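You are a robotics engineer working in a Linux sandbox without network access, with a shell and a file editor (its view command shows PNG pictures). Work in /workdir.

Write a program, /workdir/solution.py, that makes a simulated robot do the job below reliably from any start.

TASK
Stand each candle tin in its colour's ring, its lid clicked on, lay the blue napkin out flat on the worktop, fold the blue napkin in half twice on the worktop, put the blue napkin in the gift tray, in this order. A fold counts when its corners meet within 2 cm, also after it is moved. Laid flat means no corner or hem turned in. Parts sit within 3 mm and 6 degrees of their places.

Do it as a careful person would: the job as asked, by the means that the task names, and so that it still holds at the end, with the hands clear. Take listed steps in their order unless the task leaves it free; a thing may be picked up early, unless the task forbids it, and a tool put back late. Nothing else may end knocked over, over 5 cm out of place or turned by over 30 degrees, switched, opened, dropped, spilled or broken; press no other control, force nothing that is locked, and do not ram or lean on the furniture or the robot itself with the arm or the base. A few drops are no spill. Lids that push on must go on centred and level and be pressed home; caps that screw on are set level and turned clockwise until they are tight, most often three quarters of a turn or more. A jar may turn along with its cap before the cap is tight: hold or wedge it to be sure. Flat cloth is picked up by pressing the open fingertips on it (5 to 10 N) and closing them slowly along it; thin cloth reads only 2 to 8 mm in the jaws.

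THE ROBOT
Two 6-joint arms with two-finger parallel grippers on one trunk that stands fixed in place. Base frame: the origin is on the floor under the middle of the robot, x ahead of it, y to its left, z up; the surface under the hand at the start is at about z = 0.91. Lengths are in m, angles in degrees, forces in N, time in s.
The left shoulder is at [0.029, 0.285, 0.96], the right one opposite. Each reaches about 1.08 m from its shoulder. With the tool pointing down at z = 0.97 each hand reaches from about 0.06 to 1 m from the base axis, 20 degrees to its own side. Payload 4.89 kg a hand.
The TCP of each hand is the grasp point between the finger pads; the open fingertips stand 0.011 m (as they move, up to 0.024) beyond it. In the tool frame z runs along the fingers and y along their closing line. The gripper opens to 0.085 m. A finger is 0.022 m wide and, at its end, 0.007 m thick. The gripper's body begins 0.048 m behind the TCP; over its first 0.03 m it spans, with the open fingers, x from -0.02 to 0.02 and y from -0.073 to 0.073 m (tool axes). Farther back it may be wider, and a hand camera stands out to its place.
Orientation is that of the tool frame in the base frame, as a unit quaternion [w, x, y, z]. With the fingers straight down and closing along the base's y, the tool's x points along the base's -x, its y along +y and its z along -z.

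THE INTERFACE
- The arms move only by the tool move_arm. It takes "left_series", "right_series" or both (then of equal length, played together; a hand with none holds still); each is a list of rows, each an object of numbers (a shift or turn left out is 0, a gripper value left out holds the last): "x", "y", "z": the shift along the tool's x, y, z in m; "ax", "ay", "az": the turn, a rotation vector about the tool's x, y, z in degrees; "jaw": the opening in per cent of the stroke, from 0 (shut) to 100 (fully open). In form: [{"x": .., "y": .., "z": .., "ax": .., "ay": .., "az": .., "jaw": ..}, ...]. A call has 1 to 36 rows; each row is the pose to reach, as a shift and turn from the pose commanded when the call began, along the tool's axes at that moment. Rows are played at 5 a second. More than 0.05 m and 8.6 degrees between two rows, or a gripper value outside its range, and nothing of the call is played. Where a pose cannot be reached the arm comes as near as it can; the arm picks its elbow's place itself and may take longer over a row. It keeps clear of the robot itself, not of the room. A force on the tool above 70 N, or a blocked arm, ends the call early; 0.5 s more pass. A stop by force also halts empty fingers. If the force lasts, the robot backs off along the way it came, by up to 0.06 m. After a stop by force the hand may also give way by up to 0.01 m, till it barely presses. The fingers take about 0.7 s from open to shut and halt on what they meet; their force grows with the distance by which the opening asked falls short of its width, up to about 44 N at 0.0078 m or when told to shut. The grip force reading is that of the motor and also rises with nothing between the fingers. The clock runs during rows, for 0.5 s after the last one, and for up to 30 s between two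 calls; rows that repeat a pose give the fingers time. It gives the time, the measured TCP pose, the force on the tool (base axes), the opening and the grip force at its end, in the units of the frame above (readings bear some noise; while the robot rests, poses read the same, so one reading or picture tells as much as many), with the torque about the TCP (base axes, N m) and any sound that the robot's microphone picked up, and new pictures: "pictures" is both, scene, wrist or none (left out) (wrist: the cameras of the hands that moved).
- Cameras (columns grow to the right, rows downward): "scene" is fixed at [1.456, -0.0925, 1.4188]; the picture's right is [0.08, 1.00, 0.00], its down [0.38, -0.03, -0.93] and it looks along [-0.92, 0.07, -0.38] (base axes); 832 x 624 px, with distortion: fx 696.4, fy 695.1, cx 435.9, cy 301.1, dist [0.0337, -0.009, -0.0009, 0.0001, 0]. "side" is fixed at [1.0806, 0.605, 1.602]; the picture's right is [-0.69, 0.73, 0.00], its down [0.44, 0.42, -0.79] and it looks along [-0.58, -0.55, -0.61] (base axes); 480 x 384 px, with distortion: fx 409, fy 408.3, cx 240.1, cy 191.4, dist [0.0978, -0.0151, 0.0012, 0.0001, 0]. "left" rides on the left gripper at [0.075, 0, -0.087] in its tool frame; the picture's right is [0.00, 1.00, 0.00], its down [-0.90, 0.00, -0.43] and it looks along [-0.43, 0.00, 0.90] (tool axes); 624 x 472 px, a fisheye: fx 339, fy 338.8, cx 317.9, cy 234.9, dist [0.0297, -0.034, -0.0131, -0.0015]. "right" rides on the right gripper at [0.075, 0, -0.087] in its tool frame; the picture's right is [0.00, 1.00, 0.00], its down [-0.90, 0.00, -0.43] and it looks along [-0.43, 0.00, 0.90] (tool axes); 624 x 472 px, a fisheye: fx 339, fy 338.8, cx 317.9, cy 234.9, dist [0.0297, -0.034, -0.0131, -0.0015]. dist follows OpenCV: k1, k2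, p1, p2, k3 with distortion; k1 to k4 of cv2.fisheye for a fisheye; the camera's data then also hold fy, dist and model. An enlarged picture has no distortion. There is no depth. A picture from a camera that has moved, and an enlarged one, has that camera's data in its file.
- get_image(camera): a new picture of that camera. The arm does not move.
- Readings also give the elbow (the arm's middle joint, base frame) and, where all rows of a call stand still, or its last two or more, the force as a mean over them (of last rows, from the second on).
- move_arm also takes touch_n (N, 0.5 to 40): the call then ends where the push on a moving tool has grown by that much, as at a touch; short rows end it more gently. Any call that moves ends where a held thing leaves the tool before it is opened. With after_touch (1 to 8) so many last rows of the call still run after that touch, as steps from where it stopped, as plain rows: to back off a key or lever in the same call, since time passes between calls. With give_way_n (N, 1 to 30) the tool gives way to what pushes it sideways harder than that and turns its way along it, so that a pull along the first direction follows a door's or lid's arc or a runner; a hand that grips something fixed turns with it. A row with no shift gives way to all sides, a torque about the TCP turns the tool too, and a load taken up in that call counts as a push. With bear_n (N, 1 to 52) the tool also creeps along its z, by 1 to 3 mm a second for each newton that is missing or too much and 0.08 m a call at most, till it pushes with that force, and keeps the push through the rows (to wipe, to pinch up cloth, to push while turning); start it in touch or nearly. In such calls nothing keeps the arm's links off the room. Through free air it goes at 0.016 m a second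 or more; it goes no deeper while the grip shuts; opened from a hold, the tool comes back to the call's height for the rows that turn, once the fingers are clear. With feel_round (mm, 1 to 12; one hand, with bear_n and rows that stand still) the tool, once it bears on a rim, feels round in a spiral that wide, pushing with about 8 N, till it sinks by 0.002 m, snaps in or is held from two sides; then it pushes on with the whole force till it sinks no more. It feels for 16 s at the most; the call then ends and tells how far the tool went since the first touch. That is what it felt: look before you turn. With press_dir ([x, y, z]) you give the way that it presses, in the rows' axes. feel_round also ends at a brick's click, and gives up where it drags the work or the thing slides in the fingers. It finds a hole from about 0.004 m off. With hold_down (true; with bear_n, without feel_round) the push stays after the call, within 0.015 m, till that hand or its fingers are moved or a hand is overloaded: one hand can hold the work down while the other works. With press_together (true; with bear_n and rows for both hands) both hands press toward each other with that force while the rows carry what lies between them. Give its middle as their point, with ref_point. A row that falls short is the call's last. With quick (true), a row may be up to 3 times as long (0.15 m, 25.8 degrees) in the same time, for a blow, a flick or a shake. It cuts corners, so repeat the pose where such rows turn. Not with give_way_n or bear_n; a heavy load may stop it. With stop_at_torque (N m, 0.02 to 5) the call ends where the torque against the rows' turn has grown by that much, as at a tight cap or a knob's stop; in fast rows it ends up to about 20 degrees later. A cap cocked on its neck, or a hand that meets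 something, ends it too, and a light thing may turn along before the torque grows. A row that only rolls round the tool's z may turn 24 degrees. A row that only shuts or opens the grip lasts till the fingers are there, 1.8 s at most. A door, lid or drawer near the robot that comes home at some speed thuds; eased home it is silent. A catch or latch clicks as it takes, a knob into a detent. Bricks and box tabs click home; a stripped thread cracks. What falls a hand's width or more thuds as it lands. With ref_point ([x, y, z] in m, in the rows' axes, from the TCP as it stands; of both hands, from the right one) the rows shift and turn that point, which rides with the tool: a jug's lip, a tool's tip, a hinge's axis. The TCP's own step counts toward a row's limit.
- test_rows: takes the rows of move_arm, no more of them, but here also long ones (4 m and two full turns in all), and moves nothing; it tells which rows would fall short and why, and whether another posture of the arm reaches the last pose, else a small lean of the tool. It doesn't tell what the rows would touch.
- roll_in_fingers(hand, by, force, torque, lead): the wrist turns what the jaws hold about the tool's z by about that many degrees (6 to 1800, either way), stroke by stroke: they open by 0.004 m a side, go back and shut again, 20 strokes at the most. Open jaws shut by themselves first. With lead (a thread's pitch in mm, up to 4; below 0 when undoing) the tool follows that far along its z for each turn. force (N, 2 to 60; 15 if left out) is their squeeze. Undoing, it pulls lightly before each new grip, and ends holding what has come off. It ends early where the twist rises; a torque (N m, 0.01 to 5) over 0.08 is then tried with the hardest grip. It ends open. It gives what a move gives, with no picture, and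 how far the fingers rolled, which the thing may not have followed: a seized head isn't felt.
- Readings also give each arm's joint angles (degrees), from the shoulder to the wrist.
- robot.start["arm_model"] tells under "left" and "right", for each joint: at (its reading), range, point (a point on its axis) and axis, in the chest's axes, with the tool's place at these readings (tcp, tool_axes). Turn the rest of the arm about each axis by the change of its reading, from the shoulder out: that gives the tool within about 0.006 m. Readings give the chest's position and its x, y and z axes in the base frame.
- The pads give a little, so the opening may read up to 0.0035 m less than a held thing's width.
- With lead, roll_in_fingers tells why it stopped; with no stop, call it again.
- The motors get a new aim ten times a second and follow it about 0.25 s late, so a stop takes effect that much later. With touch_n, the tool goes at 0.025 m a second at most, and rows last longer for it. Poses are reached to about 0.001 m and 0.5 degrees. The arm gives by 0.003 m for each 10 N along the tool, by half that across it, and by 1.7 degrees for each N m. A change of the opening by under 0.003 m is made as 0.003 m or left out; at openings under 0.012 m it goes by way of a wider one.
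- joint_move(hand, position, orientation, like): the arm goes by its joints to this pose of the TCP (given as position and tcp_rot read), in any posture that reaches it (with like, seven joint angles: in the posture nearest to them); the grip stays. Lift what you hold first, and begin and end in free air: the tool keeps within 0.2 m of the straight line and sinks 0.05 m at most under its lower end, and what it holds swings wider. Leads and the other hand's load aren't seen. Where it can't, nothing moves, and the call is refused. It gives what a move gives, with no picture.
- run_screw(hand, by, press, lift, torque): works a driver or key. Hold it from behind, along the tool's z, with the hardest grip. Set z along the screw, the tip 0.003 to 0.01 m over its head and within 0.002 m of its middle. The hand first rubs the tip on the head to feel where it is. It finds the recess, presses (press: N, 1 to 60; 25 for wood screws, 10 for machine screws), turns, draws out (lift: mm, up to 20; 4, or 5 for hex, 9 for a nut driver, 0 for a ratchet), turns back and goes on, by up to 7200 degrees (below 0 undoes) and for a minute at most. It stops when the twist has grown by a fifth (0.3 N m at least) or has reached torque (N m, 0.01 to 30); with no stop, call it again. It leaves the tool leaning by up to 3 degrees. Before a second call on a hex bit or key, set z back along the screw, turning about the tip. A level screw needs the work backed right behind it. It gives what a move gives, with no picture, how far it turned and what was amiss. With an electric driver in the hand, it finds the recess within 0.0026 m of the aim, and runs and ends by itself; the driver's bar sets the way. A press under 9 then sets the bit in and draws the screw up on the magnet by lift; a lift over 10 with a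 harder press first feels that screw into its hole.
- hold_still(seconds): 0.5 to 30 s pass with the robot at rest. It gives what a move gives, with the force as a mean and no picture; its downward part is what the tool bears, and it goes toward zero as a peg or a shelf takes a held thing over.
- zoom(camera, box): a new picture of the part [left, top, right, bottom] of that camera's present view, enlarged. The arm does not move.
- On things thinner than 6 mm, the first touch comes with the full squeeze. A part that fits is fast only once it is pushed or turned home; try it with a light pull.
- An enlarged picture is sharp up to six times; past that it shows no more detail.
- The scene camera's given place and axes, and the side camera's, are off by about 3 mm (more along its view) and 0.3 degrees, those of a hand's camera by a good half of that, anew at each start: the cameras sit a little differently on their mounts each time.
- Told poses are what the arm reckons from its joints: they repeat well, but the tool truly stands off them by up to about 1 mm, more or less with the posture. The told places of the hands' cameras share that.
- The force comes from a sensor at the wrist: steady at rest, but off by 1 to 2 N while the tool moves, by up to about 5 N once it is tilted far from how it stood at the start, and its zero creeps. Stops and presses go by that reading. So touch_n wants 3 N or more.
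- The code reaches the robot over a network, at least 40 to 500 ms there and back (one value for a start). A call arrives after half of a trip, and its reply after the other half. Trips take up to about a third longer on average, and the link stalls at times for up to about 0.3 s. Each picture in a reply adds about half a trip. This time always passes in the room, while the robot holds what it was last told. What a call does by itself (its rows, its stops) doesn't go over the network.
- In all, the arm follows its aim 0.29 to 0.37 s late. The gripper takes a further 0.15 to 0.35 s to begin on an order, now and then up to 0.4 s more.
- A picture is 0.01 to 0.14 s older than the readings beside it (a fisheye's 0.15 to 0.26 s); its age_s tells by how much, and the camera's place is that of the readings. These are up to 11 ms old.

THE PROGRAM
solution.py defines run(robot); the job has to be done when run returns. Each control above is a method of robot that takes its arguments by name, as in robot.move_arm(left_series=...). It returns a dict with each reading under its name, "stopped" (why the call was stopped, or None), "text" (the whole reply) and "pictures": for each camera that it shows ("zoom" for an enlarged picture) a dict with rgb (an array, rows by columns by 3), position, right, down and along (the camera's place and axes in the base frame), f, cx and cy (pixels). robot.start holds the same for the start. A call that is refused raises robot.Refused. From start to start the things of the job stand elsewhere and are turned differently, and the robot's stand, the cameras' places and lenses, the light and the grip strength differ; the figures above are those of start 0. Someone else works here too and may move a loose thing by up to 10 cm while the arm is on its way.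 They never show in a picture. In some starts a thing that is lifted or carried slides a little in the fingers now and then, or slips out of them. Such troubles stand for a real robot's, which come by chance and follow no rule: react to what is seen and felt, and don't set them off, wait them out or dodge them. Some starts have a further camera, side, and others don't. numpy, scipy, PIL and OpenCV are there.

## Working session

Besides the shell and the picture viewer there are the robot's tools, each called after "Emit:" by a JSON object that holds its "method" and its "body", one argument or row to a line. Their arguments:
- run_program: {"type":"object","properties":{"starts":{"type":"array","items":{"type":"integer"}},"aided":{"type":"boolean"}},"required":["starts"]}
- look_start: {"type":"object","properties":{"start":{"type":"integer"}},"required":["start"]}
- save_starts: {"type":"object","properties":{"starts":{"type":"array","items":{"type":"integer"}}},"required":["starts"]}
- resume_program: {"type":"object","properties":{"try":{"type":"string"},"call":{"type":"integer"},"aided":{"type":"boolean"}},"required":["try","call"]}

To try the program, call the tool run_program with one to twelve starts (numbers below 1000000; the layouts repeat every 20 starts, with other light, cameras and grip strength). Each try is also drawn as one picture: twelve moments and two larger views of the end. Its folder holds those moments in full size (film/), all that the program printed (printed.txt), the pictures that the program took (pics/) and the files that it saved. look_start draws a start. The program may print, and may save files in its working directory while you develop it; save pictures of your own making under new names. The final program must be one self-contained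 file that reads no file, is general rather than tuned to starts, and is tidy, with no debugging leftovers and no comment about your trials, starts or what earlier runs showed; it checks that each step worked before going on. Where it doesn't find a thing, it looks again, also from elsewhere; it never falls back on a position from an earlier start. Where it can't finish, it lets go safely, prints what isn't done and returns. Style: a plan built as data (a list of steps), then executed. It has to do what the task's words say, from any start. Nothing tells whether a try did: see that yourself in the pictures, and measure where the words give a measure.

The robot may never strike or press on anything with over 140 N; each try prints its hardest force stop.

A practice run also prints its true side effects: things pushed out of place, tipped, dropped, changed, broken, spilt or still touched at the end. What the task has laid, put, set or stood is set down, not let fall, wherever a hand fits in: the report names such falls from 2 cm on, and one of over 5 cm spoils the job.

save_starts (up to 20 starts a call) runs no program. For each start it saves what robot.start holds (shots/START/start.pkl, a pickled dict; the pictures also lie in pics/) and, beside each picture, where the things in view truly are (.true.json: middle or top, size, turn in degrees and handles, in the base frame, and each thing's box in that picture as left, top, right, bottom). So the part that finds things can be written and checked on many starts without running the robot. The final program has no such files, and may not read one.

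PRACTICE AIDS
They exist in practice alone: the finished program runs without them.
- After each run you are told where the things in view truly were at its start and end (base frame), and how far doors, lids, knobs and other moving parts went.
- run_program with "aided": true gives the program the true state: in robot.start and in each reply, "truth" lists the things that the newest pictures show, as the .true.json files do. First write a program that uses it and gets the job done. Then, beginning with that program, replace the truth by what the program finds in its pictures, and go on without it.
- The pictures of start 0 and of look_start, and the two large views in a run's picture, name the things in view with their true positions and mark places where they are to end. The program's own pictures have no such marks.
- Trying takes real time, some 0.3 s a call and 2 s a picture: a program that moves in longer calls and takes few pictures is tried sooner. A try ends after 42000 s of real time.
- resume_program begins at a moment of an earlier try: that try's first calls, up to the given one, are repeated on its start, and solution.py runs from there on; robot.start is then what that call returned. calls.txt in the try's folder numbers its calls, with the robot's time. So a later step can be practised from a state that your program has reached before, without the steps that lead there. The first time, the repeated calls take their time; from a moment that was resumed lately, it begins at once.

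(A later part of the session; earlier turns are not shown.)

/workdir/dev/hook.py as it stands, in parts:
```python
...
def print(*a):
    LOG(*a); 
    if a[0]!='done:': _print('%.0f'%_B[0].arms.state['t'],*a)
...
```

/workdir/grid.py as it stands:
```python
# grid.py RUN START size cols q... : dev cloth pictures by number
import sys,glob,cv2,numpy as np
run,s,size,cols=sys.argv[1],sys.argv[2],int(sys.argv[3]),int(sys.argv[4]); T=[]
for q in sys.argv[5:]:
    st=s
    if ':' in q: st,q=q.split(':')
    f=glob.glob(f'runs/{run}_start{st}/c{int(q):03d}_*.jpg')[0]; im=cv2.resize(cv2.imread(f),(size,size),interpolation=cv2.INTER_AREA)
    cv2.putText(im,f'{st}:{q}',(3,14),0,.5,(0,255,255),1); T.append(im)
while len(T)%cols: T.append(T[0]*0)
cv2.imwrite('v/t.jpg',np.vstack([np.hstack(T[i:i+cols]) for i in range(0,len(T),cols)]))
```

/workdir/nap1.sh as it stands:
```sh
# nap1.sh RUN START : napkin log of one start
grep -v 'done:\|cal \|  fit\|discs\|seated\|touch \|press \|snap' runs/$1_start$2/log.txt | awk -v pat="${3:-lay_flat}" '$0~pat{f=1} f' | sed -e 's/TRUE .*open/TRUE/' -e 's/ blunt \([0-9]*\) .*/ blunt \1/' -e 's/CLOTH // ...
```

View /workdir/v/t.jpg

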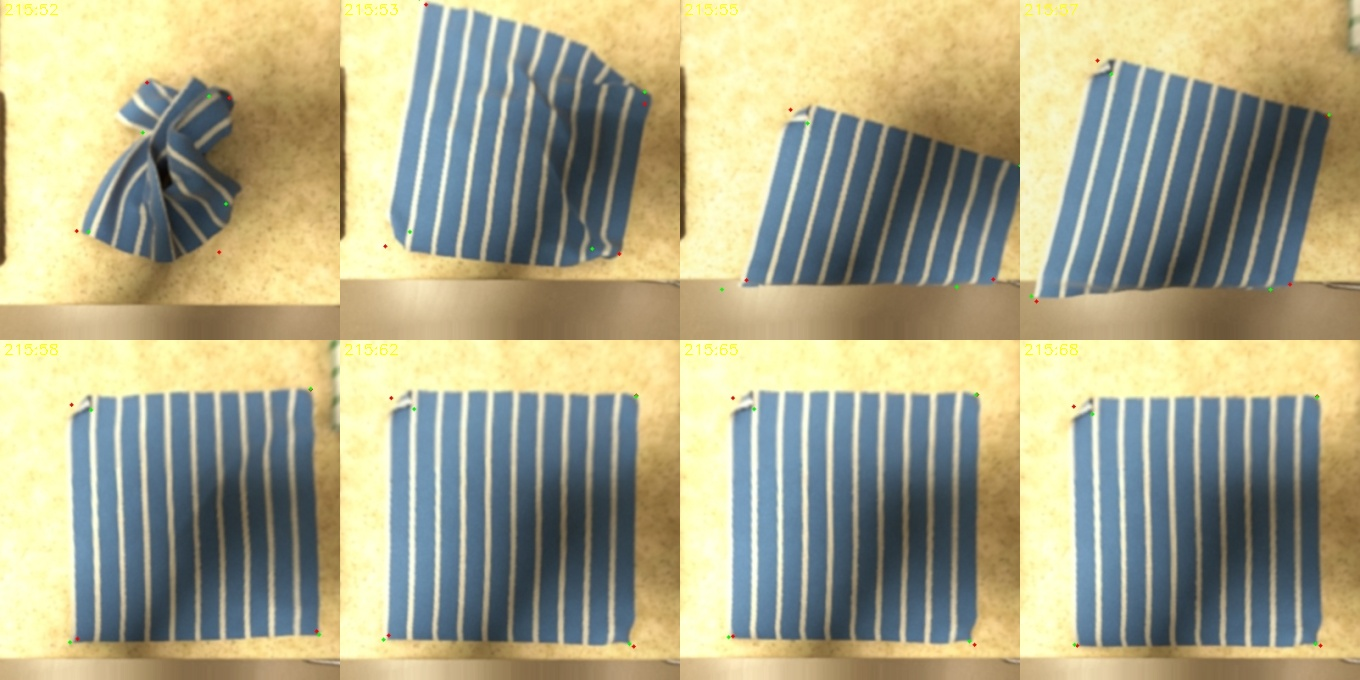

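```bash
cd /workdir; ./nap1.sh 021 211 | grep -v held | cut -c1-135 | head -50; ls runs/021_start211/c0* | sed 's/.*\/c0//;s/_.*//' | tr '\n' ' '
```

```text
435 q51 lay_flat sides [162 182 122 180] bulge 42 area 0.296 turn -9 blunt 13 TRUE 0.35 top 0.962 d [ 96 123 134 163 208 215]
435 hem {'left': (([ 0.4263, -0.0226]), -105.3362), 'right': (([ 0.4750, -0.1894]), 159.0122)}
454 trouble with "the napkin laid out flat": the fingers did not take the cloth
465 q52 lay_flat sides [183 141 119 201] bulge 53 area 0.323 turn 25 blunt 9 TRUE 0.37 top 0.961 d [ 93 132 143 186 210 226]
465 hem {'left': (([ 0.4348 , -0.0216]), -104.5852), 'right': (([ 0.4765, -0.1935]), 143.2323)}
491 trouble with "the napkin laid out flat": the cloth slipped out of the fingers
510 q53 lay_flat sides [ 51 201 121 204] bulge 34 area 0.206 turn -3 blunt 19 TRUE 0.25 top 0.96 d [ 4 17 21 196 197 201]
510 hem {'left': (([ 0.6349 , -0.0266]), -65.8826), 'right': (([ 0.6040, -0.1250  ]), 15.8649)}
539 half 0.0696
551 q54 lay_flat sides [172 188 196 214] bulge 26 area 0.463 turn -9 blunt 10 TRUE 0.49 top 0.95 d [ 78 157 183 192 203 231]
551 trouble with "the napkin laid out flat": it does not lie flat yet
555 q55 lay_flat sides [174 189 197 213] bulge 25 area 0.465 turn -9 blunt 10 TRUE 0.49 top 0.95 d [ 78 157 183 192 203 231]
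555 hem {'left': (([ 0.6009, -0.0401]), -95.5178), 'right': (([ 0.5738, -0.2143]), 95.3728)}
575 half 0.1213
587 q56 lay_flat sides [239 219 165 253] bulge 20 area 0.592 turn 2 blunt 14 TRUE 0.66 top 0.933 d [120 205 234 257 261 318]
602 q57 lay_flat sides [259 290 175 287] bulge 12 area 0.753 turn -6 blunt 11 TRUE 0.76 top 0.934 d [117 248 249 258 274 355]
616 q58 lay_flat sides [258 292 173 283] bulge 14 area 0.735 turn -2 blunt 15 TRUE 0.76 top 0.933 d [115 248 249 258 271 354]
616 trouble with "the napkin laid out flat": it does not lie flat yet
620 q59 lay_flat sides [258 292 175 283] bulge 13 area 0.734 turn -2 blunt 15 TRUE 0.76 top 0.933 d [115 248 249 258 271 354]
620 hem {'left': (([0.4084, 0.0184 ]), -95.8765), 'right': (([ 0.4096, -0.2090]), 102.2024)}
642 half 0.1139
654 q60 lay_flat sides [257 261 200 285] bulge 15 area 0.741 turn -6 blunt 14 TRUE 0.76 top 0.94 d [167 195 252 258 270 341]
654 trouble with "the napkin laid out flat": it does not lie flat yet
658 q61 lay_flat sides [257 261 201 285] bulge 14 area 0.742 turn -1 blunt 14 TRUE 0.76 top 0.94 d [167 195 252 258 270 341]
658 hem {'left': (([ 0.6379, -0.0060]), -79.0423), 'right': (([ 0.5975, -0.1905]), 65.9640)}
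674 trouble with "the napkin laid out flat": the fingers did not take the cloth
684 q62 lay_flat sides [259 262 208 279] bulge 23 area 0.753 turn -5 blunt 24 TRUE 0.77 top 0.934 d [161 205 255 259 261 342]
684 hem {'left': (([0.4254, 0.0268]), -96.8039), 'right': (([ 0.4046, -0.2137]), 90.3936)}
704 half 0.1297
716 q63 lay_flat sides [268 213 274 227] bulge 9 area 0.719 turn -2 blunt 12 TRUE 0.78 top 0.928 d [233 236 256 276 324 382]
731 q64 lay_flat sides [276 289 278 258] bulge 9 area 0.892 turn 4 blunt 12 TRUE 0.96 top 0.928 d [253 274 280 288 360 412]
731 trouble with "the napkin laid out flat": it does not lie flat yet
736 q65 lay_flat sides [274 283 278 287] bulge 9 area 0.932 turn 6 blunt 12 TRUE 0.96 top 0.928 d [253 274 280 288 360 412]
750 q66 lay_flat sides [274 282 279 287] bulge 9 area 0.934 turn 6 blunt 13 TRUE 0.96 top 0.928 d [254 275 280 288 362 412]
750 hem {'left': (([ 0.3831, -0.0023]), -78.6428), 'right': (([ 0.4097, -0.2476]), 92.4376)}
772 half 0.1271
784 q67 lay_flat sides [273 278 279 228] bulge 10 area 0.820 turn 4 blunt 11 TRUE 0.87 top 0.924 d [237 262 278 283 358 387]
799 q68 lay_flat sides [274 285 281 287] bulge 9 area 0.957 turn 0 blunt 12 TRUE 0.97 top 0.924 d [264 277 280 291 368 417]
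799 trouble with "the napkin laid out flat": it does not lie flat yet
804 q69 lay_flat sides [273 282 279 285] bulge 7 area 0.941 turn -1 blunt 11 TRUE 0.97 top 0.924 d [264 277 280 291 368 417]
804 hem {'left': (([0.3958, 0.0627 ]), -89.3921), 'right': (([ 0.3981, -0.1883]), 89.9152)}
827 half 0.1269
838 q70 lay_flat sides [266 266 283 285] bulge 16 area 0.884 turn -4 blunt 16 TRUE 0.93 top 0.924 d [262 275 279 282 354 418]
853 q71 lay_flat sides [272 284 281 287] bulge 7 area 0.942 turn 4 blunt 11 TRUE 0.97 top 0.924 d [263 279 281 291 367 419]
853 trouble with "the napkin laid out flat": it does not lie flat yet
857 q72 lay_flat sides [272 283 281 286] bulge 8 area 0.941 turn 3 blunt 12 TRUE 0.97 top 0.924 d [263 279 281 291 367 419]
857 hem {'left': (([ 0.3773, -0.0048]), -88.0543), 'right': (([ 0.4018, -0.2530]), 94.5293)}
878 half 0.1248
890 q73 lay_flat sides [279 283 280 285] bulge 8 area 0.946 turn -1 blunt 12 TRUE 0.97 top 0.925 d [263 276 278 279 352 420]
904 q74 lay_flat sides [280 287 283 288] bulge 8 area 0.952 turn 0 blunt 13 TRUE 0.98 top 0.925 d [262 280 281 283 358 421]
51 52 53 54 55 56 57 58 59 60 61 62 63 64 65 66 67 68 69 70 71 72 73 74 75 76 77 78 79 
```

```bash
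cd /workdir; ./nap1.sh 021 210 | cut -c1-165 | grep -v "held\|hem" ; ./nap1.sh 021 206 | cut -c1-135 | head -14;  ./nap1.sh 021 216 fold_again | cut -c1-135 | head -8; grep -B3 "did not get" runs/021_start217/log.txt
```

```text
415 q50 lay_flat sides [131 168 123 181] bulge 37 area 0.285 turn -6 blunt 6 TRUE 0.31 top 0.966 d [ 98 105 137 143 203 232]
443 half 0.1252
455 q51 lay_flat sides [275 275 279 266] bulge 13 area 0.860 turn -0 blunt 10 TRUE 0.88 top 0.922 d [256 264 265 287 370 388]
470 q52 lay_flat sides [276 262 278 262] bulge 12 area 0.838 turn -0 blunt 2 TRUE 0.88 top 0.921 d [257 264 266 287 370 389]
485 q53 lay_flat sides [275 259 278 257] bulge 13 area 0.825 turn -0 blunt 2 TRUE 0.88 top 0.92 d [257 264 266 287 370 389]
500 q54 lay_flat sides [284 257 281 295] bulge 11 area 0.892 turn -6 blunt 6 TRUE 0.96 top 0.92 d [262 282 289 294 389 406]
500 trouble with "the napkin laid out flat": it does not lie flat yet
504 q55 lay_flat sides [282 268 281 289] bulge 10 area 0.923 turn -6 blunt 5 TRUE 0.96 top 0.92 d [262 282 289 294 389 406]
519 q56 lay_flat sides [282 271 281 288] bulge 9 area 0.938 turn -8 blunt 3 TRUE 0.96 top 0.92 d [268 283 290 292 394 406]
534 q57 lay_flat sides [282 271 281 288] bulge 11 area 0.944 turn -10 blunt 2 TRUE 0.97 top 0.92 d [272 284 290 294 399 406]
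549 q58 lay_flat sides [283 271 280 289] bulge 11 area 0.945 turn -10 blunt 3 TRUE 0.96 top 0.92 d [272 285 289 293 398 406]
574 half 0.1340 True 0.2338 0.0366
591 q59 fold_once sides [143 283 142 282] bulge 5 area 0.471 turn 1 blunt 6 TRUE 0.5 top 0.929 d [ 6 21 285 290 293 298]
591 near end [0.0166 0.0169] True
591 near end [0.0166 0.0169] True
629 base [-0.0086  0.0369] -8.2 -0.1
636   SHORT left [   0.364    0.159    0.973 -105.002  -22.595  -56.36 ] [ 0.032 -0.005 -0.036 -0.088  0.002 -0.312] [ 1.8 -2.3 -0.6]
636   SHORT right [ 3.4900e-01  5.0000e-02  9.7300e-01  8.8888e+01  6.0660e+00 -6.0417e+01] [ 0.025 -0.003 -0.036 -0.298 -0.269 -0.241] [-1.8  1.3  1.
636 trouble with "the napkin folded twice": the arm did not get there
649 q61 fold_again sides [144 131 141 142] bulge 5 area 0.236 turn -2 blunt 3 TRUE 0.26 top 0.928 d [ 5 8 12 17 21 25]
652 q62 fold_again sides [143 139 140 145] bulge 4 area 0.243 turn -3 blunt 3 TRUE 0.26 top 0.928 d [ 5 8 12 17 21 25]
652 near end [0.159  0.1738] False
652 trouble with "the napkin folded twice": it does not lie neatly folded at the edge
657 q63 lay_flat sides [143 133 140 143] bulge 5 area 0.237 turn -2 blunt 3 TRUE 0.26 top 0.928 d [ 5 8 12 17 21 25]
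659 q64 lay_flat sides [144 139 139 145] bulge 4 area 0.243 turn -3 blunt 4 TRUE 0.26 top 0.928 d [ 5 8 12 17 21 25]
675 q65 lay_flat sides [143 140 139 145] bulge 4 area 0.243 turn -3 blunt 3 TRUE 0.27 top 0.926 d [ 6 9 12 17 20 26]
703 half 0.0559
714 q66 lay_flat sides [165 157 148 134] bulge 62 area 0.290 turn 6 blunt 14 TRUE 0.31 top 0.953 d [ 9 74 159 161 230 234]
714 trouble with "the napkin laid out flat": it does not lie flat yet
719 q67 lay_flat sides [167 154 143 134] bulge 64 area 0.289 turn 6 blunt 14 TRUE 0.31 top 0.953 d [ 9 74 159 161 230 234]
743 half 0.0733
754 q68 lay_flat sides [193 152 214 152] bulge 34 area 0.377 turn 4 blunt 15 TRUE 0.41 top 0.944 d [ 26 67 225 241 253 264]
754 trouble with "the napkin laid out flat": it does not lie flat yet
759 q69 lay_flat sides [194 161 218 153] bulge 40 area 0.380 turn 4 blunt 22 TRUE 0.41 top 0.944 d [ 26 67 225 241 253 264]
761 q70 lay_flat sides [190 160 218 150] bulge 35 area 0.375 turn 4 blunt 19 TRUE 0.41 top 0.944 d [ 26 67 225 241 253 264]
780 half 0.1272
792 q71 lay_flat sides [284 241 278 252] bulge 15 area 0.799 turn -6 blunt 15 TRUE 0.85 top 0.918 d [255 264 277 278 358 400]
807 q72 lay_flat sides [290 234 282 290] bulge 15 area 0.896 turn -14 blunt 8 TRUE 0.97 top 0.926 d [272 275 281 284 375 407]
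809 q73 lay_flat sides [288 257 280 288] bulge 15 area 0.943 turn -14 blunt 11 TRUE 0.97 top 0.926 d [272 275 281 284 375 407]
824 q74 lay_flat sides [289 246 282 290] bulge 17 area 0.928 turn -16 blunt 8 TRUE 0.98 top 0.927 d [273 281 281 283 380 407]
840 q75 lay_flat sides [285 281 279 285] bulge 5 area 0.952 turn -6 blunt 7 TRUE 0.97 top 0.927 d [268 281 283 286 383 408]
855 half 0.1352 False 0.0142 0.2599
872 q76 fold_once sides [142 290 136 289] bulge 4 area 0.483 turn -0 blunt 3 TRUE 0.49 top 0.922 d [ 16 27 262 278 284 300]
872 near end [0.0188 0.0171] False
872 near end [0.0188 0.0171] False
906 base [-0.0177  0.0091] -2.9 0.7
920 q78 fold_again sides [146 142 150 132] bulge 5 area 0.243 turn -4 blunt 3 TRUE 0.25 top 0.938 d [ 9 11 18 20 22 27]
920 near end [0.0075 0.0184] True
924 near end [0.0075 0.0184] True
963 q80 put_in_tray sides [148 144 154 133] bulge 4 area 0.250 turn -1 blunt 1 TRUE 0.26 top 0.944 d [ 7 7 13 22 23 25]
963 in bed [-0.002  0.   ]
422 q49 lay_flat sides [183 172 112 231] bulge 53 area 0.257 turn -5 blunt 31 TRUE 0.29 top 0.96 d [ 68 128 155 172 177 187]
422 hem {'left': (([0.6395, 0.0592]), -109.6307), 'right': (([ 0.6209, -0.0625]), 94.6038)}
435 held [(0.0017, 32.6), (0.0017, 32.8)]
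439 held [(0.0017, 32.6), (0.0017, 32.3)]
443 held [(0.0017, 32.9), (0.0017, 32.7)]
443 half 0.1138
448 held [(0.0019, 32.2), (0.0017, 33.1)]
455 q50 lay_flat sides [283 262 281 270] bulge 15 area 0.903 turn -2 blunt 7 TRUE 0.92 top 0.925 d [255 281 286 290 384 402]
455 trouble with "the napkin laid out flat": it does not lie flat yet
459 q51 lay_flat sides [282 259 280 268] bulge 15 area 0.900 turn -2 blunt 6 TRUE 0.92 top 0.925 d [255 281 286 290 384 402]
459 hem {'left': (([0.5994, 0.1530]), -83.6261), 'right': (([ 0.6073, -0.1038]), 92.1250)}
471 held [(0.0019, 33.1), (0.0019, 32.2)]
475 held [(0.0019, 32.7), (0.0019, 32.0)]
476 held [(0.0019, 32.7), (0.0019, 32.4)]
525 q50 fold_again sides [144 145 146 141] bulge 3 area 0.250 turn 0 blunt 1 TRUE 0.24 top 0.934 d [ 7 8 8 10 10 15]
525 near end [0.015  0.0159] False
529 near end [0.015  0.0159] False
550   SHORT right [ 4.4400e-01  6.0000e-03  9.2600e-01  1.0458e+02  2.9893e+01
 -5.5517e+01] [-0.004 -0.001 -0.002  0.332  0.213  0.782] [-8.6 -5.2  1.7]
550 held [(0.0032, 34.8), (0.0088, 5.1)]
559 trouble with "the napkin put in the tray": the fingers did not take its end cleanly
573 q53 put_in_tray sides [143 139 144 136] bulge 4 area 0.237 turn -1 blunt 1 TRUE 0.25 top 0.933 d [ 7 7 7 9 12 16]
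40   fit q8 tin [ 0.4704 -0.2843  0.9425] [ 2.4  0.7 -1.5] 0.0 0.56
40 done: the right camera calibrated
46   SHORT left [  0.468  -0.285   1.03  130.      0.      0.   ] [ 2.000e-03  1.800e-02  4.000e-03 -4.258e+00 -9.900e-02  3.080e-01] [ 0.1  0.1 -0.1]
46 trouble with "the teal tin stood in its ring": the arm did not get there
```

```bash
cd /workdir; python3 grid.py 021 211 270 6 51 52 53 54 58 60 64 68 74 79 210:50 210:51 210:53 210:58 210:59 210:62 210:75 210:76 210:78 210:80 206:49 206:50 206:52 206:53; grep -h "held" runs/021_start211/log.txt | head -5 | cut -c1-120
```

```text
454   TEXT ['left', 'right'] {} stopped in row 3 (right hand): the held thing left the tool; the commanded pose is now t
454 held [(0.0021, 26.5, [0.4, 0.1, -0.1]), (0.0, 0.0, [-0.6, -1.4, -0.1])]
483 held [(0.0084, 21.6, [0.4, -0.2, 0.5]), (0.0021, 7.3, [-0.4, -1.6, -0.2])]
488 held [(0.0021, 3.8, [0.4, 0.1, -1.5]), (0.0021, 7.6, [-0.7, -1.7, -1.4])]
491 held [(0.0003, 0.1, [1.6, 0.7, -0.8]), (0.0021, 8.0, [-0.8, -1.9, -1.4])]
```

View /workdir/v/t.jpg

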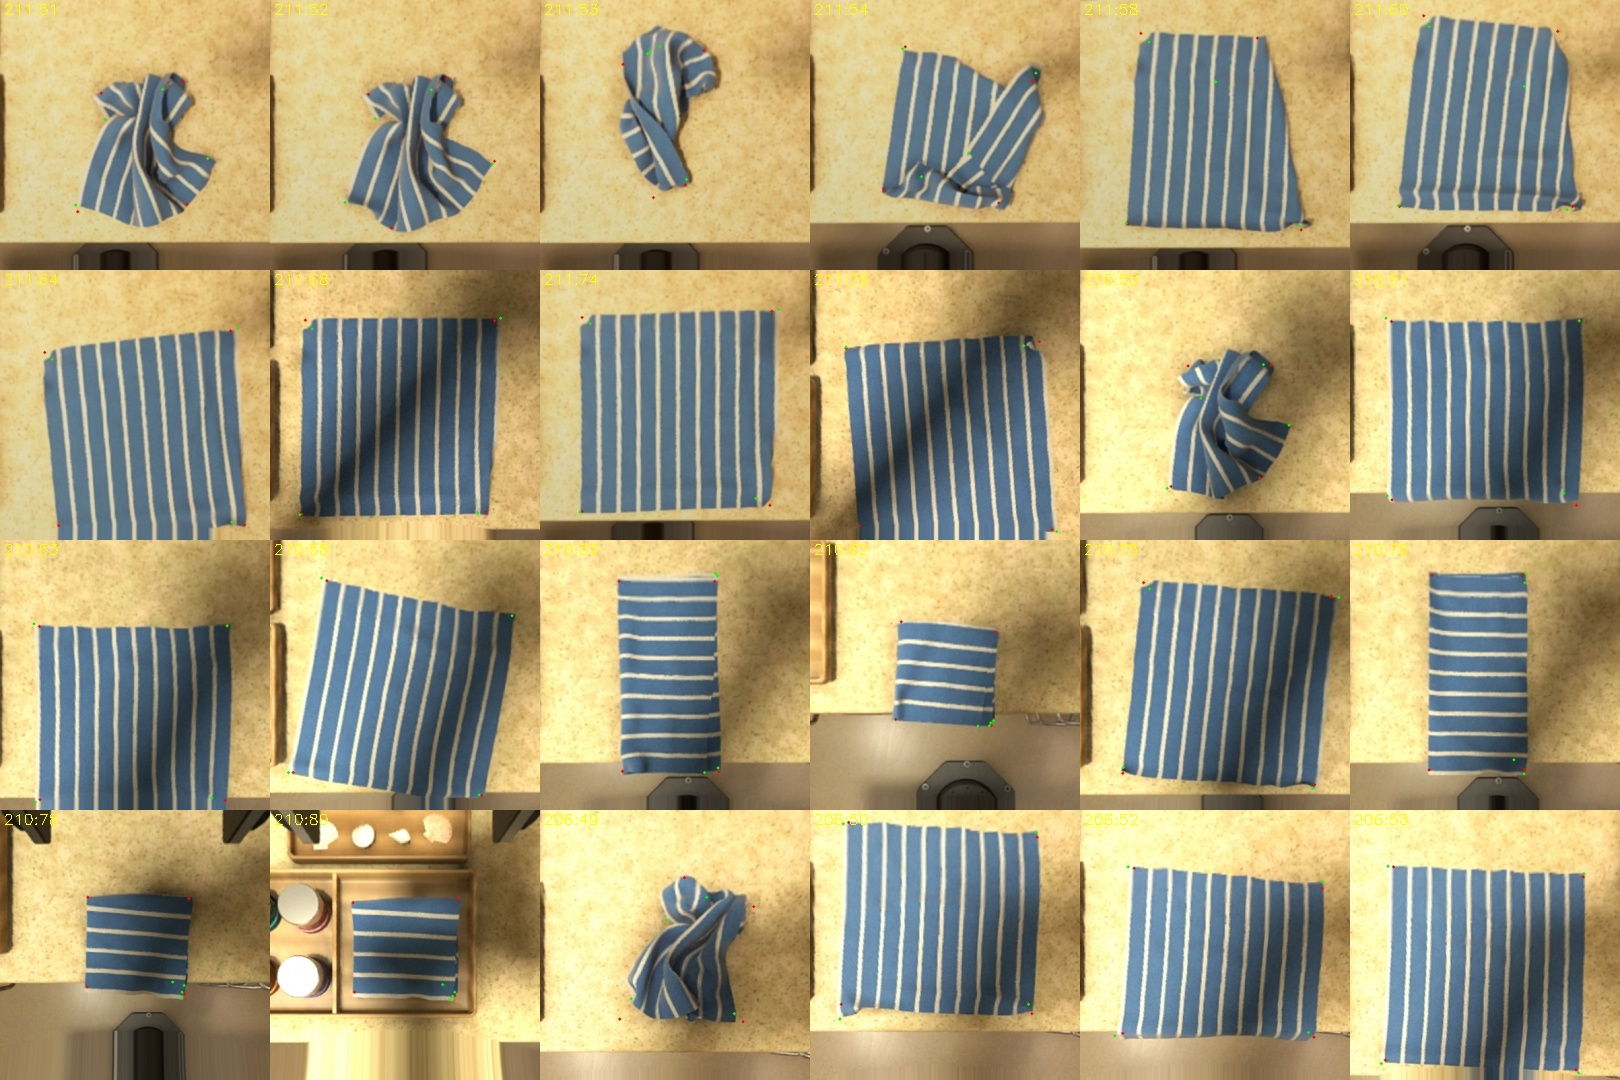

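```bash
cd /workdir; grep -A1 "CLOTH q5[1-8]" runs/021_start210/log.txt | grep -v "^--" | sed -e 's/CLOTH//;s/\[.lay_flat.\].*blunt//;s/ open.*//' | cut -c1-140; tail -2 runs/021_start210/log.txt | cut -c1-260; echo; for s in 201 204 206 208 212 214 216 217 218; do echo == $s; ./nap1.sh 021 $s | grep -v "held\|hem\|near end\|q.* lay_flat.*area 0.[23]" | sed -e 's/bulge \([0-9]*\) area [0-9.]* /b\1 /;s/ top [0-9.]*//;s/sides //;s/^[0-9]* //' | cut -c1-110; done
```

```text
455  q51  10 [[399, 201], [391, -74], [666, -77], [665, 202]]
455   TRUE [[669, 209, 911], [665, -78, 922], [410, -55, 912], [405, 207, 884]]
470  q52  2 [[403, 200], [403, -75], [666, -77], [665, 201]]
470   TRUE [[669, 209, 911], [666, -78, 921], [410, -55, 912], [404, 207, 884]]
485  q53  2 [[408, 200], [407, -75], [666, -77], [666, 201]]
485   TRUE [[669, 209, 911], [666, -78, 920], [410, -55, 912], [404, 207, 884]]
500  q54  6 [[405, 229], [411, -55], [667, -80], [699, 199]]
500   TRUE [[703, 207, 911], [667, -80, 920], [409, -47, 886], [410, 234, 911]]
504  q55  5 [[411, 227], [401, -55], [668, -81], [699, 198]]
504   TRUE [[703, 207, 911], [667, -80, 920], [409, -47, 886], [410, 234, 911]]
519  q56  3 [[426, 237], [401, -44], [669, -80], [711, 197]]
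519   TRUE [[715, 206, 911], [670, -80, 920], [407, -39, 893], [425, 243, 911]]
534  q57  2 [[438, 245], [406, -36], [673, -80], [723, 197]]
534   TRUE [[728, 205, 911], [673, -80, 920], [407, -31, 896], [438, 251, 911]]
549  q58  3 [[440, 247], [407, -34], [674, -79], [725, 196]]
549   TRUE [[730, 204, 911], [674, -79, 920], [408, -30, 896], [441, 253, 911]]
963 done: the napkin put in the tray
963 cal {'left': array([ 0.00105163,  0.00193724, -0.00189981]), 'right': array([-0.00175249, -0.0035972 , -0.00319759])} edge 0.411 tray [0.55628157 0.53587627] 0.0 real 4454

== 201
half 0.1267
q50 lay_flat [280 257 279 264] b9 turn 0 blunt 8 TRUE 0.88 d [265 276 285 287 384 403]
q51 lay_flat [284 288 279 289] b6 turn 3 blunt 3 TRUE 0.98 d [287 290 294 294 409 416]
half 0.1339 True 0.1548 0.0803
q52 fold_once [142 283 142 284] b4 turn 0 blunt 2 TRUE 0.49 d [ 4 16 288 291 291 294]
base [-0.015  0.021] -5.0 1.5
q54 fold_again [144 144 143 145] b4 turn -6 blunt 2 TRUE 0.26 d [ 5 7 8 10 11 13]
q56 put_in_tray [145 150 147 148] b4 turn -3 blunt 1 TRUE 0.27 d [4 7 8 8 9 9]
in bed [-0.    -0.004]
== 204
half 0.1295
q52 lay_flat [288 267 278 266] b12 turn -0 blunt 6 TRUE 0.9 d [263 266 286 289 385 396]
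q53 lay_flat [290 289 280 288] b5 turn -0 blunt 4 TRUE 0.99 d [289 291 292 293 405 419]
half 0.1353 True 0.1627 0.0586
q54 fold_once [142 286 139 285] b5 turn -0 blunt 4 TRUE 0.5 d [ 5 17 287 290 291 294]
base [-0.0142 -0.0015] 1.6 -0.4
q56 fold_again [143 147 143 145] b5 turn 3 blunt 2 TRUE 0.26 d [ 5 11 12 14 16 17]
q58 put_in_tray [147 153 148 148] b5 turn 1 blunt 3 TRUE 0.26 d [ 4 9 10 12 15 16]
in bed [-0.001  0.003]
== 206
half 0.1138
q50 lay_flat [283 262 281 270] b15 turn -2 blunt 7 TRUE 0.92 d [255 281 286 290 384 402]
trouble with "the napkin laid out flat": it does not lie flat yet
q51 lay_flat [282 259 280 268] b15 turn -2 blunt 6 TRUE 0.92 d [255 281 286 290 384 402]
half 0.1340
q52 lay_flat [284 222 281 245] b8 turn -4 blunt 5 TRUE 0.83 d [232 255 289 290 369 386]
q53 lay_flat [284 287 283 287] b5 turn -2 blunt 2 TRUE 0.98 d [291 293 293 296 412 418]
half 0.1334 True 0.1680 0.0833
q54 fold_once [139 282 141 286] b4 turn -1 blunt 2 TRUE 0.5 d [ 3 9 289 291 293 295]
base [-0.0107 -0.0153] 6.0 1.5
q56 fold_again [147 142 143 143] b4 turn 5 blunt 1 TRUE 0.26 d [ 4 6 7 8 11 12]
q58 put_in_tray [151 147 146 145] b4 turn -2 blunt 4 TRUE 0.26 d [3 5 5 6 7 9]
in bed [-0.004 -0.001]
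== 208
half 0.1280
q49 lay_flat [288 265 279 268] b12 turn 0 blunt 6 TRUE 0.89 d [265 268 287 288 385 398]
q50 lay_flat [289 285 282 290] b5 turn -2 blunt 4 TRUE 0.98 d [289 289 293 294 406 418]
half 0.1353 True 0.1338 0.0547
q51 fold_once [139 287 144 286] b6 turn 0 blunt 1 TRUE 0.5 d [ 6 9 282 287 290 295]
base [-0.0134 -0.0002] 2.4 -0.1
q53 fold_again [151 147 142 145] b5 turn 3 blunt 7 TRUE 0.26 d [ 5 6 8 9 12 16]
q55 put_in_tray [154 153 147 146] b5 turn 0 blunt 9 TRUE 0.27 d [ 5 6 6 6 7 11]
in bed [-0.002  0.003]
== 212
half 0.1202
q55 lay_flat [285 259 277 262] b14 turn 0 blunt 10 TRUE 0.89 d [260 263 286 287 382 394]
q56 lay_flat [288 287 278 287] b5 turn 1 blunt 3 TRUE 0.98 d [287 293 295 296 412 417]
half 0.1357 True 0.1891 0.0782
q57 fold_once [142 290 142 284] b4 turn -0 blunt 5 TRUE 0.5 d [ 5 6 288 290 291 293]
base [-0.0161  0.0084] -1.8 -0.7
q59 fold_again [146 145 144 145] b4 turn -1 blunt 4 TRUE 0.26 d [ 3 4 9 10 11 12]
q61 put_in_tray [149 150 148 147] b4 turn -1 blunt 4 TRUE 0.26 d [2 4 5 7 7 9]
in bed [ 0.001 -0.   ]
== 214
half 0.1237
q52 lay_flat [278 230 279 255] b7 turn -5 blunt 4 TRUE 0.84 d [234 265 282 290 369 386]
q53 lay_flat [281 296 282 282] b10 turn 2 blunt 5 TRUE 0.99 d [288 290 293 295 411 414]
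half 0.1339 True 0.1719 0.0584
q54 fold_once [144 290 135 284] b6 turn 0 blunt 4 TRUE 0.5 d [ 12 20 284 288 296 300]
base [-0.0119  0.0015] 0.9 0.8
q56 fold_again [146 145 144 146] b4 turn 0 blunt 5 TRUE 0.26 d [ 7 9 13 15 16 18]
q58 put_in_tray [149 144 148 147] b5 turn 0 blunt 5 TRUE 0.25 d [ 5 7 10 11 13 14]
in bed [-0.001 -0.   ]
== 216
half 0.1210
q46 lay_flat [285 254 277 266] b9 turn 0 blunt 8 TRUE 0.89 d [264 266 283 288 383 396]
q47 lay_flat [285 290 276 291] b6 turn 0 blunt 3 TRUE 0.97 d [284 293 294 296 407 419]
half 0.1343 True 0.1602 0.0554
q48 fold_once [144 288 143 286] b4 turn -0 blunt 3 TRUE 0.49 d [ 4 11 283 286 293 296]
base [-0.0159 -0.0033] 1.8 -0.4
q50 fold_again [144 145 146 141] b3 turn 0 blunt 1 TRUE 0.24 d [ 7 8 8 10 10 15]
  SHORT right [ 4.4400e-01  6.0000e-03  9.2600e-01  1.0458e+02  2.9893e+01
-5.5517e+01] [-0.004 -0.001 -0.002  0.332  0.213  0.782] [-8.6 -5.2  1.7]
trouble with "the napkin put in the tray": the fingers did not take its end cleanly
q53 put_in_tray [143 139 144 136] b4 turn -1 blunt 1 TRUE 0.25 d [ 7 7 7 9 12 16]
q54 put_in_tray [143 145 145 141] b3 turn -1 blunt 3 TRUE 0.25 d [ 7 7 7 9 12 16]
q55 put_in_tray [147 150 150 142] b4 turn 0 blunt 3 TRUE 0.27 d [ 5 5 7 10 11 15]
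in bed [-0.002  0.002]
== 217
half 0.1228
q48 lay_flat [285 260 278 266] b11 turn 0 blunt 7 TRUE 0.9 d [260 267 286 287 378 400]
q49 lay_flat [288 291 278 284] b7 turn 0 blunt 2 TRUE 0.98 d [289 292 296 298 410 421]
half 0.1351 True 0.2262 0.0544
q50 fold_once [141 291 139 286] b5 turn 0 blunt 2 TRUE 0.5 d [ 8 16 284 289 290 296]
base [-0.0151 -0.0005] 1.6 -0.7
q52 fold_again [144 139 144 140] b3 turn 0 blunt 1 TRUE 0.25 d [ 6 7 10 12 12 16]
q54 put_in_tray [147 145 149 143] b5 turn 0 blunt 1 TRUE 0.26 d [ 5 6 6 8 8 12]
in bed [-0.006 -0.001]
== 218
half 0.1285
q47 lay_flat [283 248 277 247] b4 turn 0 blunt 1 TRUE 0.87 d [257 261 284 289 382 390]
q48 lay_flat [291 287 278 291] b6 turn 0 blunt 3 TRUE 0.98 d [286 294 295 295 411 417]
half 0.1347 True 0.1666 0.0512
q49 fold_once [142 289 142 286] b5 turn 0 blunt 8 TRUE 0.49 d [ 2 11 288 289 294 295]
base [-0.0175  0.0071] 0.5 -0.6
q51 fold_again [154 144 145 145] b6 turn -2 blunt 8 TRUE 0.27 d [ 6 8 9 9 13 16]
q53 put_in_tray [157 152 147 142] b6 turn -0 blunt 10 TRUE 0.26 d [ 3 9 10 10 15 16]
in bed [-0.003  0.   ]
```

```bash
cd /workdir; for d in runs/021_start*; do echo -n "${d#*start} "; grep held $d/log.txt | grep -v TEXT | head -1 | sed 's/.*held//' | tr '\n' ' '; grep -A1 "fold_once" $d/log.txt | grep TRUE | head -1 | sed 's/.*TRUE//;s/open.*//'; done; grep -h "press 25" runs/009_start104/log.txt | head -2; sed -n 1,3p runs/021_start210/calls.txt | cut -c1-300; grep -n "bear_n.: 3.5\|bear_n=3.5" runs/021_start210/calls.txt | head -4 | cut -c1-300
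```

```text
201  [(0.002, 32.5, [0.7, -0.3, 0.0]), (0.002, 32.4, [0.7, 0.0, -0.4])]  [[791, -6, 912], [500, -7, 917], [497, -4, 902], [788, -3, 911]] 
204  [(0.002, 33.7, [1.1, -0.1, 0.1]), (0.002, 33.8, [0.2, 0.1, -0.5])]  [[838, -7, 912], [548, -2, 923], [544, -3, 906], [835, -3, 911]] 
206  [(0.0017, 32.6, [1.2, -1.2, -0.5]), (0.0017, 32.8, [0.4, 0.6, 0.2])]  [[839, -10, 916], [548, -8, 911], [544, -1, 908], [837, -8, 915]] 
208  [(0.0019, 26.8, [0.6, -0.4, 0.3]), (0.0019, 27.4, [0.0, 0.1, 0.4])]  [[837, -7, 915], [550, -8, 913], [542, -5, 910], [832, -4, 914]] 
210  [(0.0019, 33.9, [-0.1, -0.3, 0.3]), (0.0017, 34.3, [-0.3, -0.1, 0.6])]  [[687, -8, 913], [395, 11, 920], [402, -9, 921], [692, -5, 913]] 
211  [(0.0021, 26.5, [0.4, 0.1, -0.1]), (0.0, 0.0, [-0.6, -1.4, -0.1])] 212  [(0.002, 30.2, [0.4, 0.8, 0.0]), (0.002, 30.8, [0.7, 0.0, -1.0])]  [[785, -57, 922], [497, -57, 910], [494, -53, 906], [787, -53, 921]] 
214  [(0.002, 24.3, [0.1, 0.1, 0.7]), (0.0027, 25.6, [0.0, -1.6, 0.4])]  [[745, -101, 911], [449, -106, 922], [445, -104, 903], [733, -102, 911]] 
215  thing left the tool 216  [(0.002, 34.8, [-1.0, -0.5, -0.4]), (0.002, 29.6, [0.1, -0.3, -0.2])]  [[740, -8, 914], [454, -6, 918], [444, -2, 918], [737, -5, 913]] 
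217  [(0.002, 34.4, [-0.7, 0.4, -0.7]), (0.002, 35.3, [0.2, -0.8, -0.3])]  [[686, -6, 928], [397, -9, 912], [391, -6, 907], [680, 9, 928]] 
218  [(0.002, 43.8, [0.9, 0.1, -0.1]), (0.002, 44.1, [-0.7, 0.3, -0.2])]  [[690, -6, 914], [401, -8, 911], [395, 0, 906], [689, -4, 913]] 
312 press 25 0.9504 [-0.9 -1.6 25.3]
368 press 25 0.9506 [-4.4 -1.1 23.6]
1 2.4 s move_arm
2 2.5 s get_image
3 8.0 s move_arm
```

```bash
cd /workdir; cat > dev/t_slide.py <<'E'
import glob,re,sys,numpy as np
for run in sys.argv[1:]:
  print(run)
  for d in sorted(glob.glob(f'runs/{run}_start*')):
    L=open(d+'/log.txt').read().split('\n'); e=[l for l in L if ' edge ' in l and 'cal ' in l]
    if not e: continue
    edge=float(re.search(r'edge ([\d.]+)',e[0])[1]); prev=None; out=[]
    for l in L:
        if 'held' in l: prev=None
        if 'CLOTH' in l and 'lay_flat' in l:
            C=np.array(eval(l[l.index('[['):]))/1000; t=int(l.split()[0]); a=float(re.search(r'area ([\d.]+)',l)[1])
            if prev is not None and t-prev[1]>9 and prev[2]>.7:
                want=edge+.314-prev[0][[3,2],0]; got=(C-prev[0])[[3,2],0]; out.append('%d/%d,%d/%d'%tuple(np.ravel(list(zip(got,want)))*1000))
            prev=(C,t,a)
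    print(' ',d[-3:],' '.join(out))
E
python3 dev/t_slide.py 014 018 019 020 021
```

```text
014
  100 54/59,44/68
  102 48/62,66/66
  103 62/69,33/63
  105 60/65,58/66
  107 59/63,60/66
  108 56/64,62/67
  109 58/64,58/68
  111 57/67,58/69
  113 60/67,82/101 62/67,31/67
  119 49/68,64/71
018
  100 55/56,51/60
  102 55/60,58/63
  103 57/65,66/70
  105 52/61,55/66
  107 60/61,76/78
  108 55/60,67/66
  111 60/67,63/71
  119 40/63,65/72
019
  100 50/64,55/63
  103 62/68,61/71
  105 62/63,66/70
  108 61/65,75/74
  109 29/64,67/71
  111 85/95,67/73
  113 58/62,69/94 73/69,37/71
  119 32/67,66/70
020
  100 57/58,45/62 52/60,54/63
  102 59/66,56/62
  103 62/66,47/70 69/74,71/71 101/102,65/80 77/81,83/83
  105 16/22,98/96
  107 55/59,68/73
  108 82/83,49/52
  109 59/59,193/161
  111 
  113 61/64,17/95 10/2,63/79
  119 
021
  201 52/60,70/68
  204 60/62,55/63
  206 67/70,82/99
  208 55/59,40/63
  210 0/59,0/58 1/59,0/58 32/58,1/58 12/26,1/56 12/14,4/55 2/2,1/51 53/71,10/93 12/18,3/83 7/6,61/80
  211 15/11,26/29 58/90,103/103 11/32,9/1 87/90,52/56 25/47,68/70 35/48,48/52 77/99,82/94
  212 60/66,67/68
  214 37/63,77/91
  215 39/53,123/118 50/55,58/60 46/53,54/57 38/54,57/62 42/56,59/59 65/69,53/57 57/74,62/65 40/62,62/63 49/65,59/61 45/66,59/64 44/64,58/59
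  216 60/64,65/71
  217 57/61,58/63
  218 64/67,67/70
```

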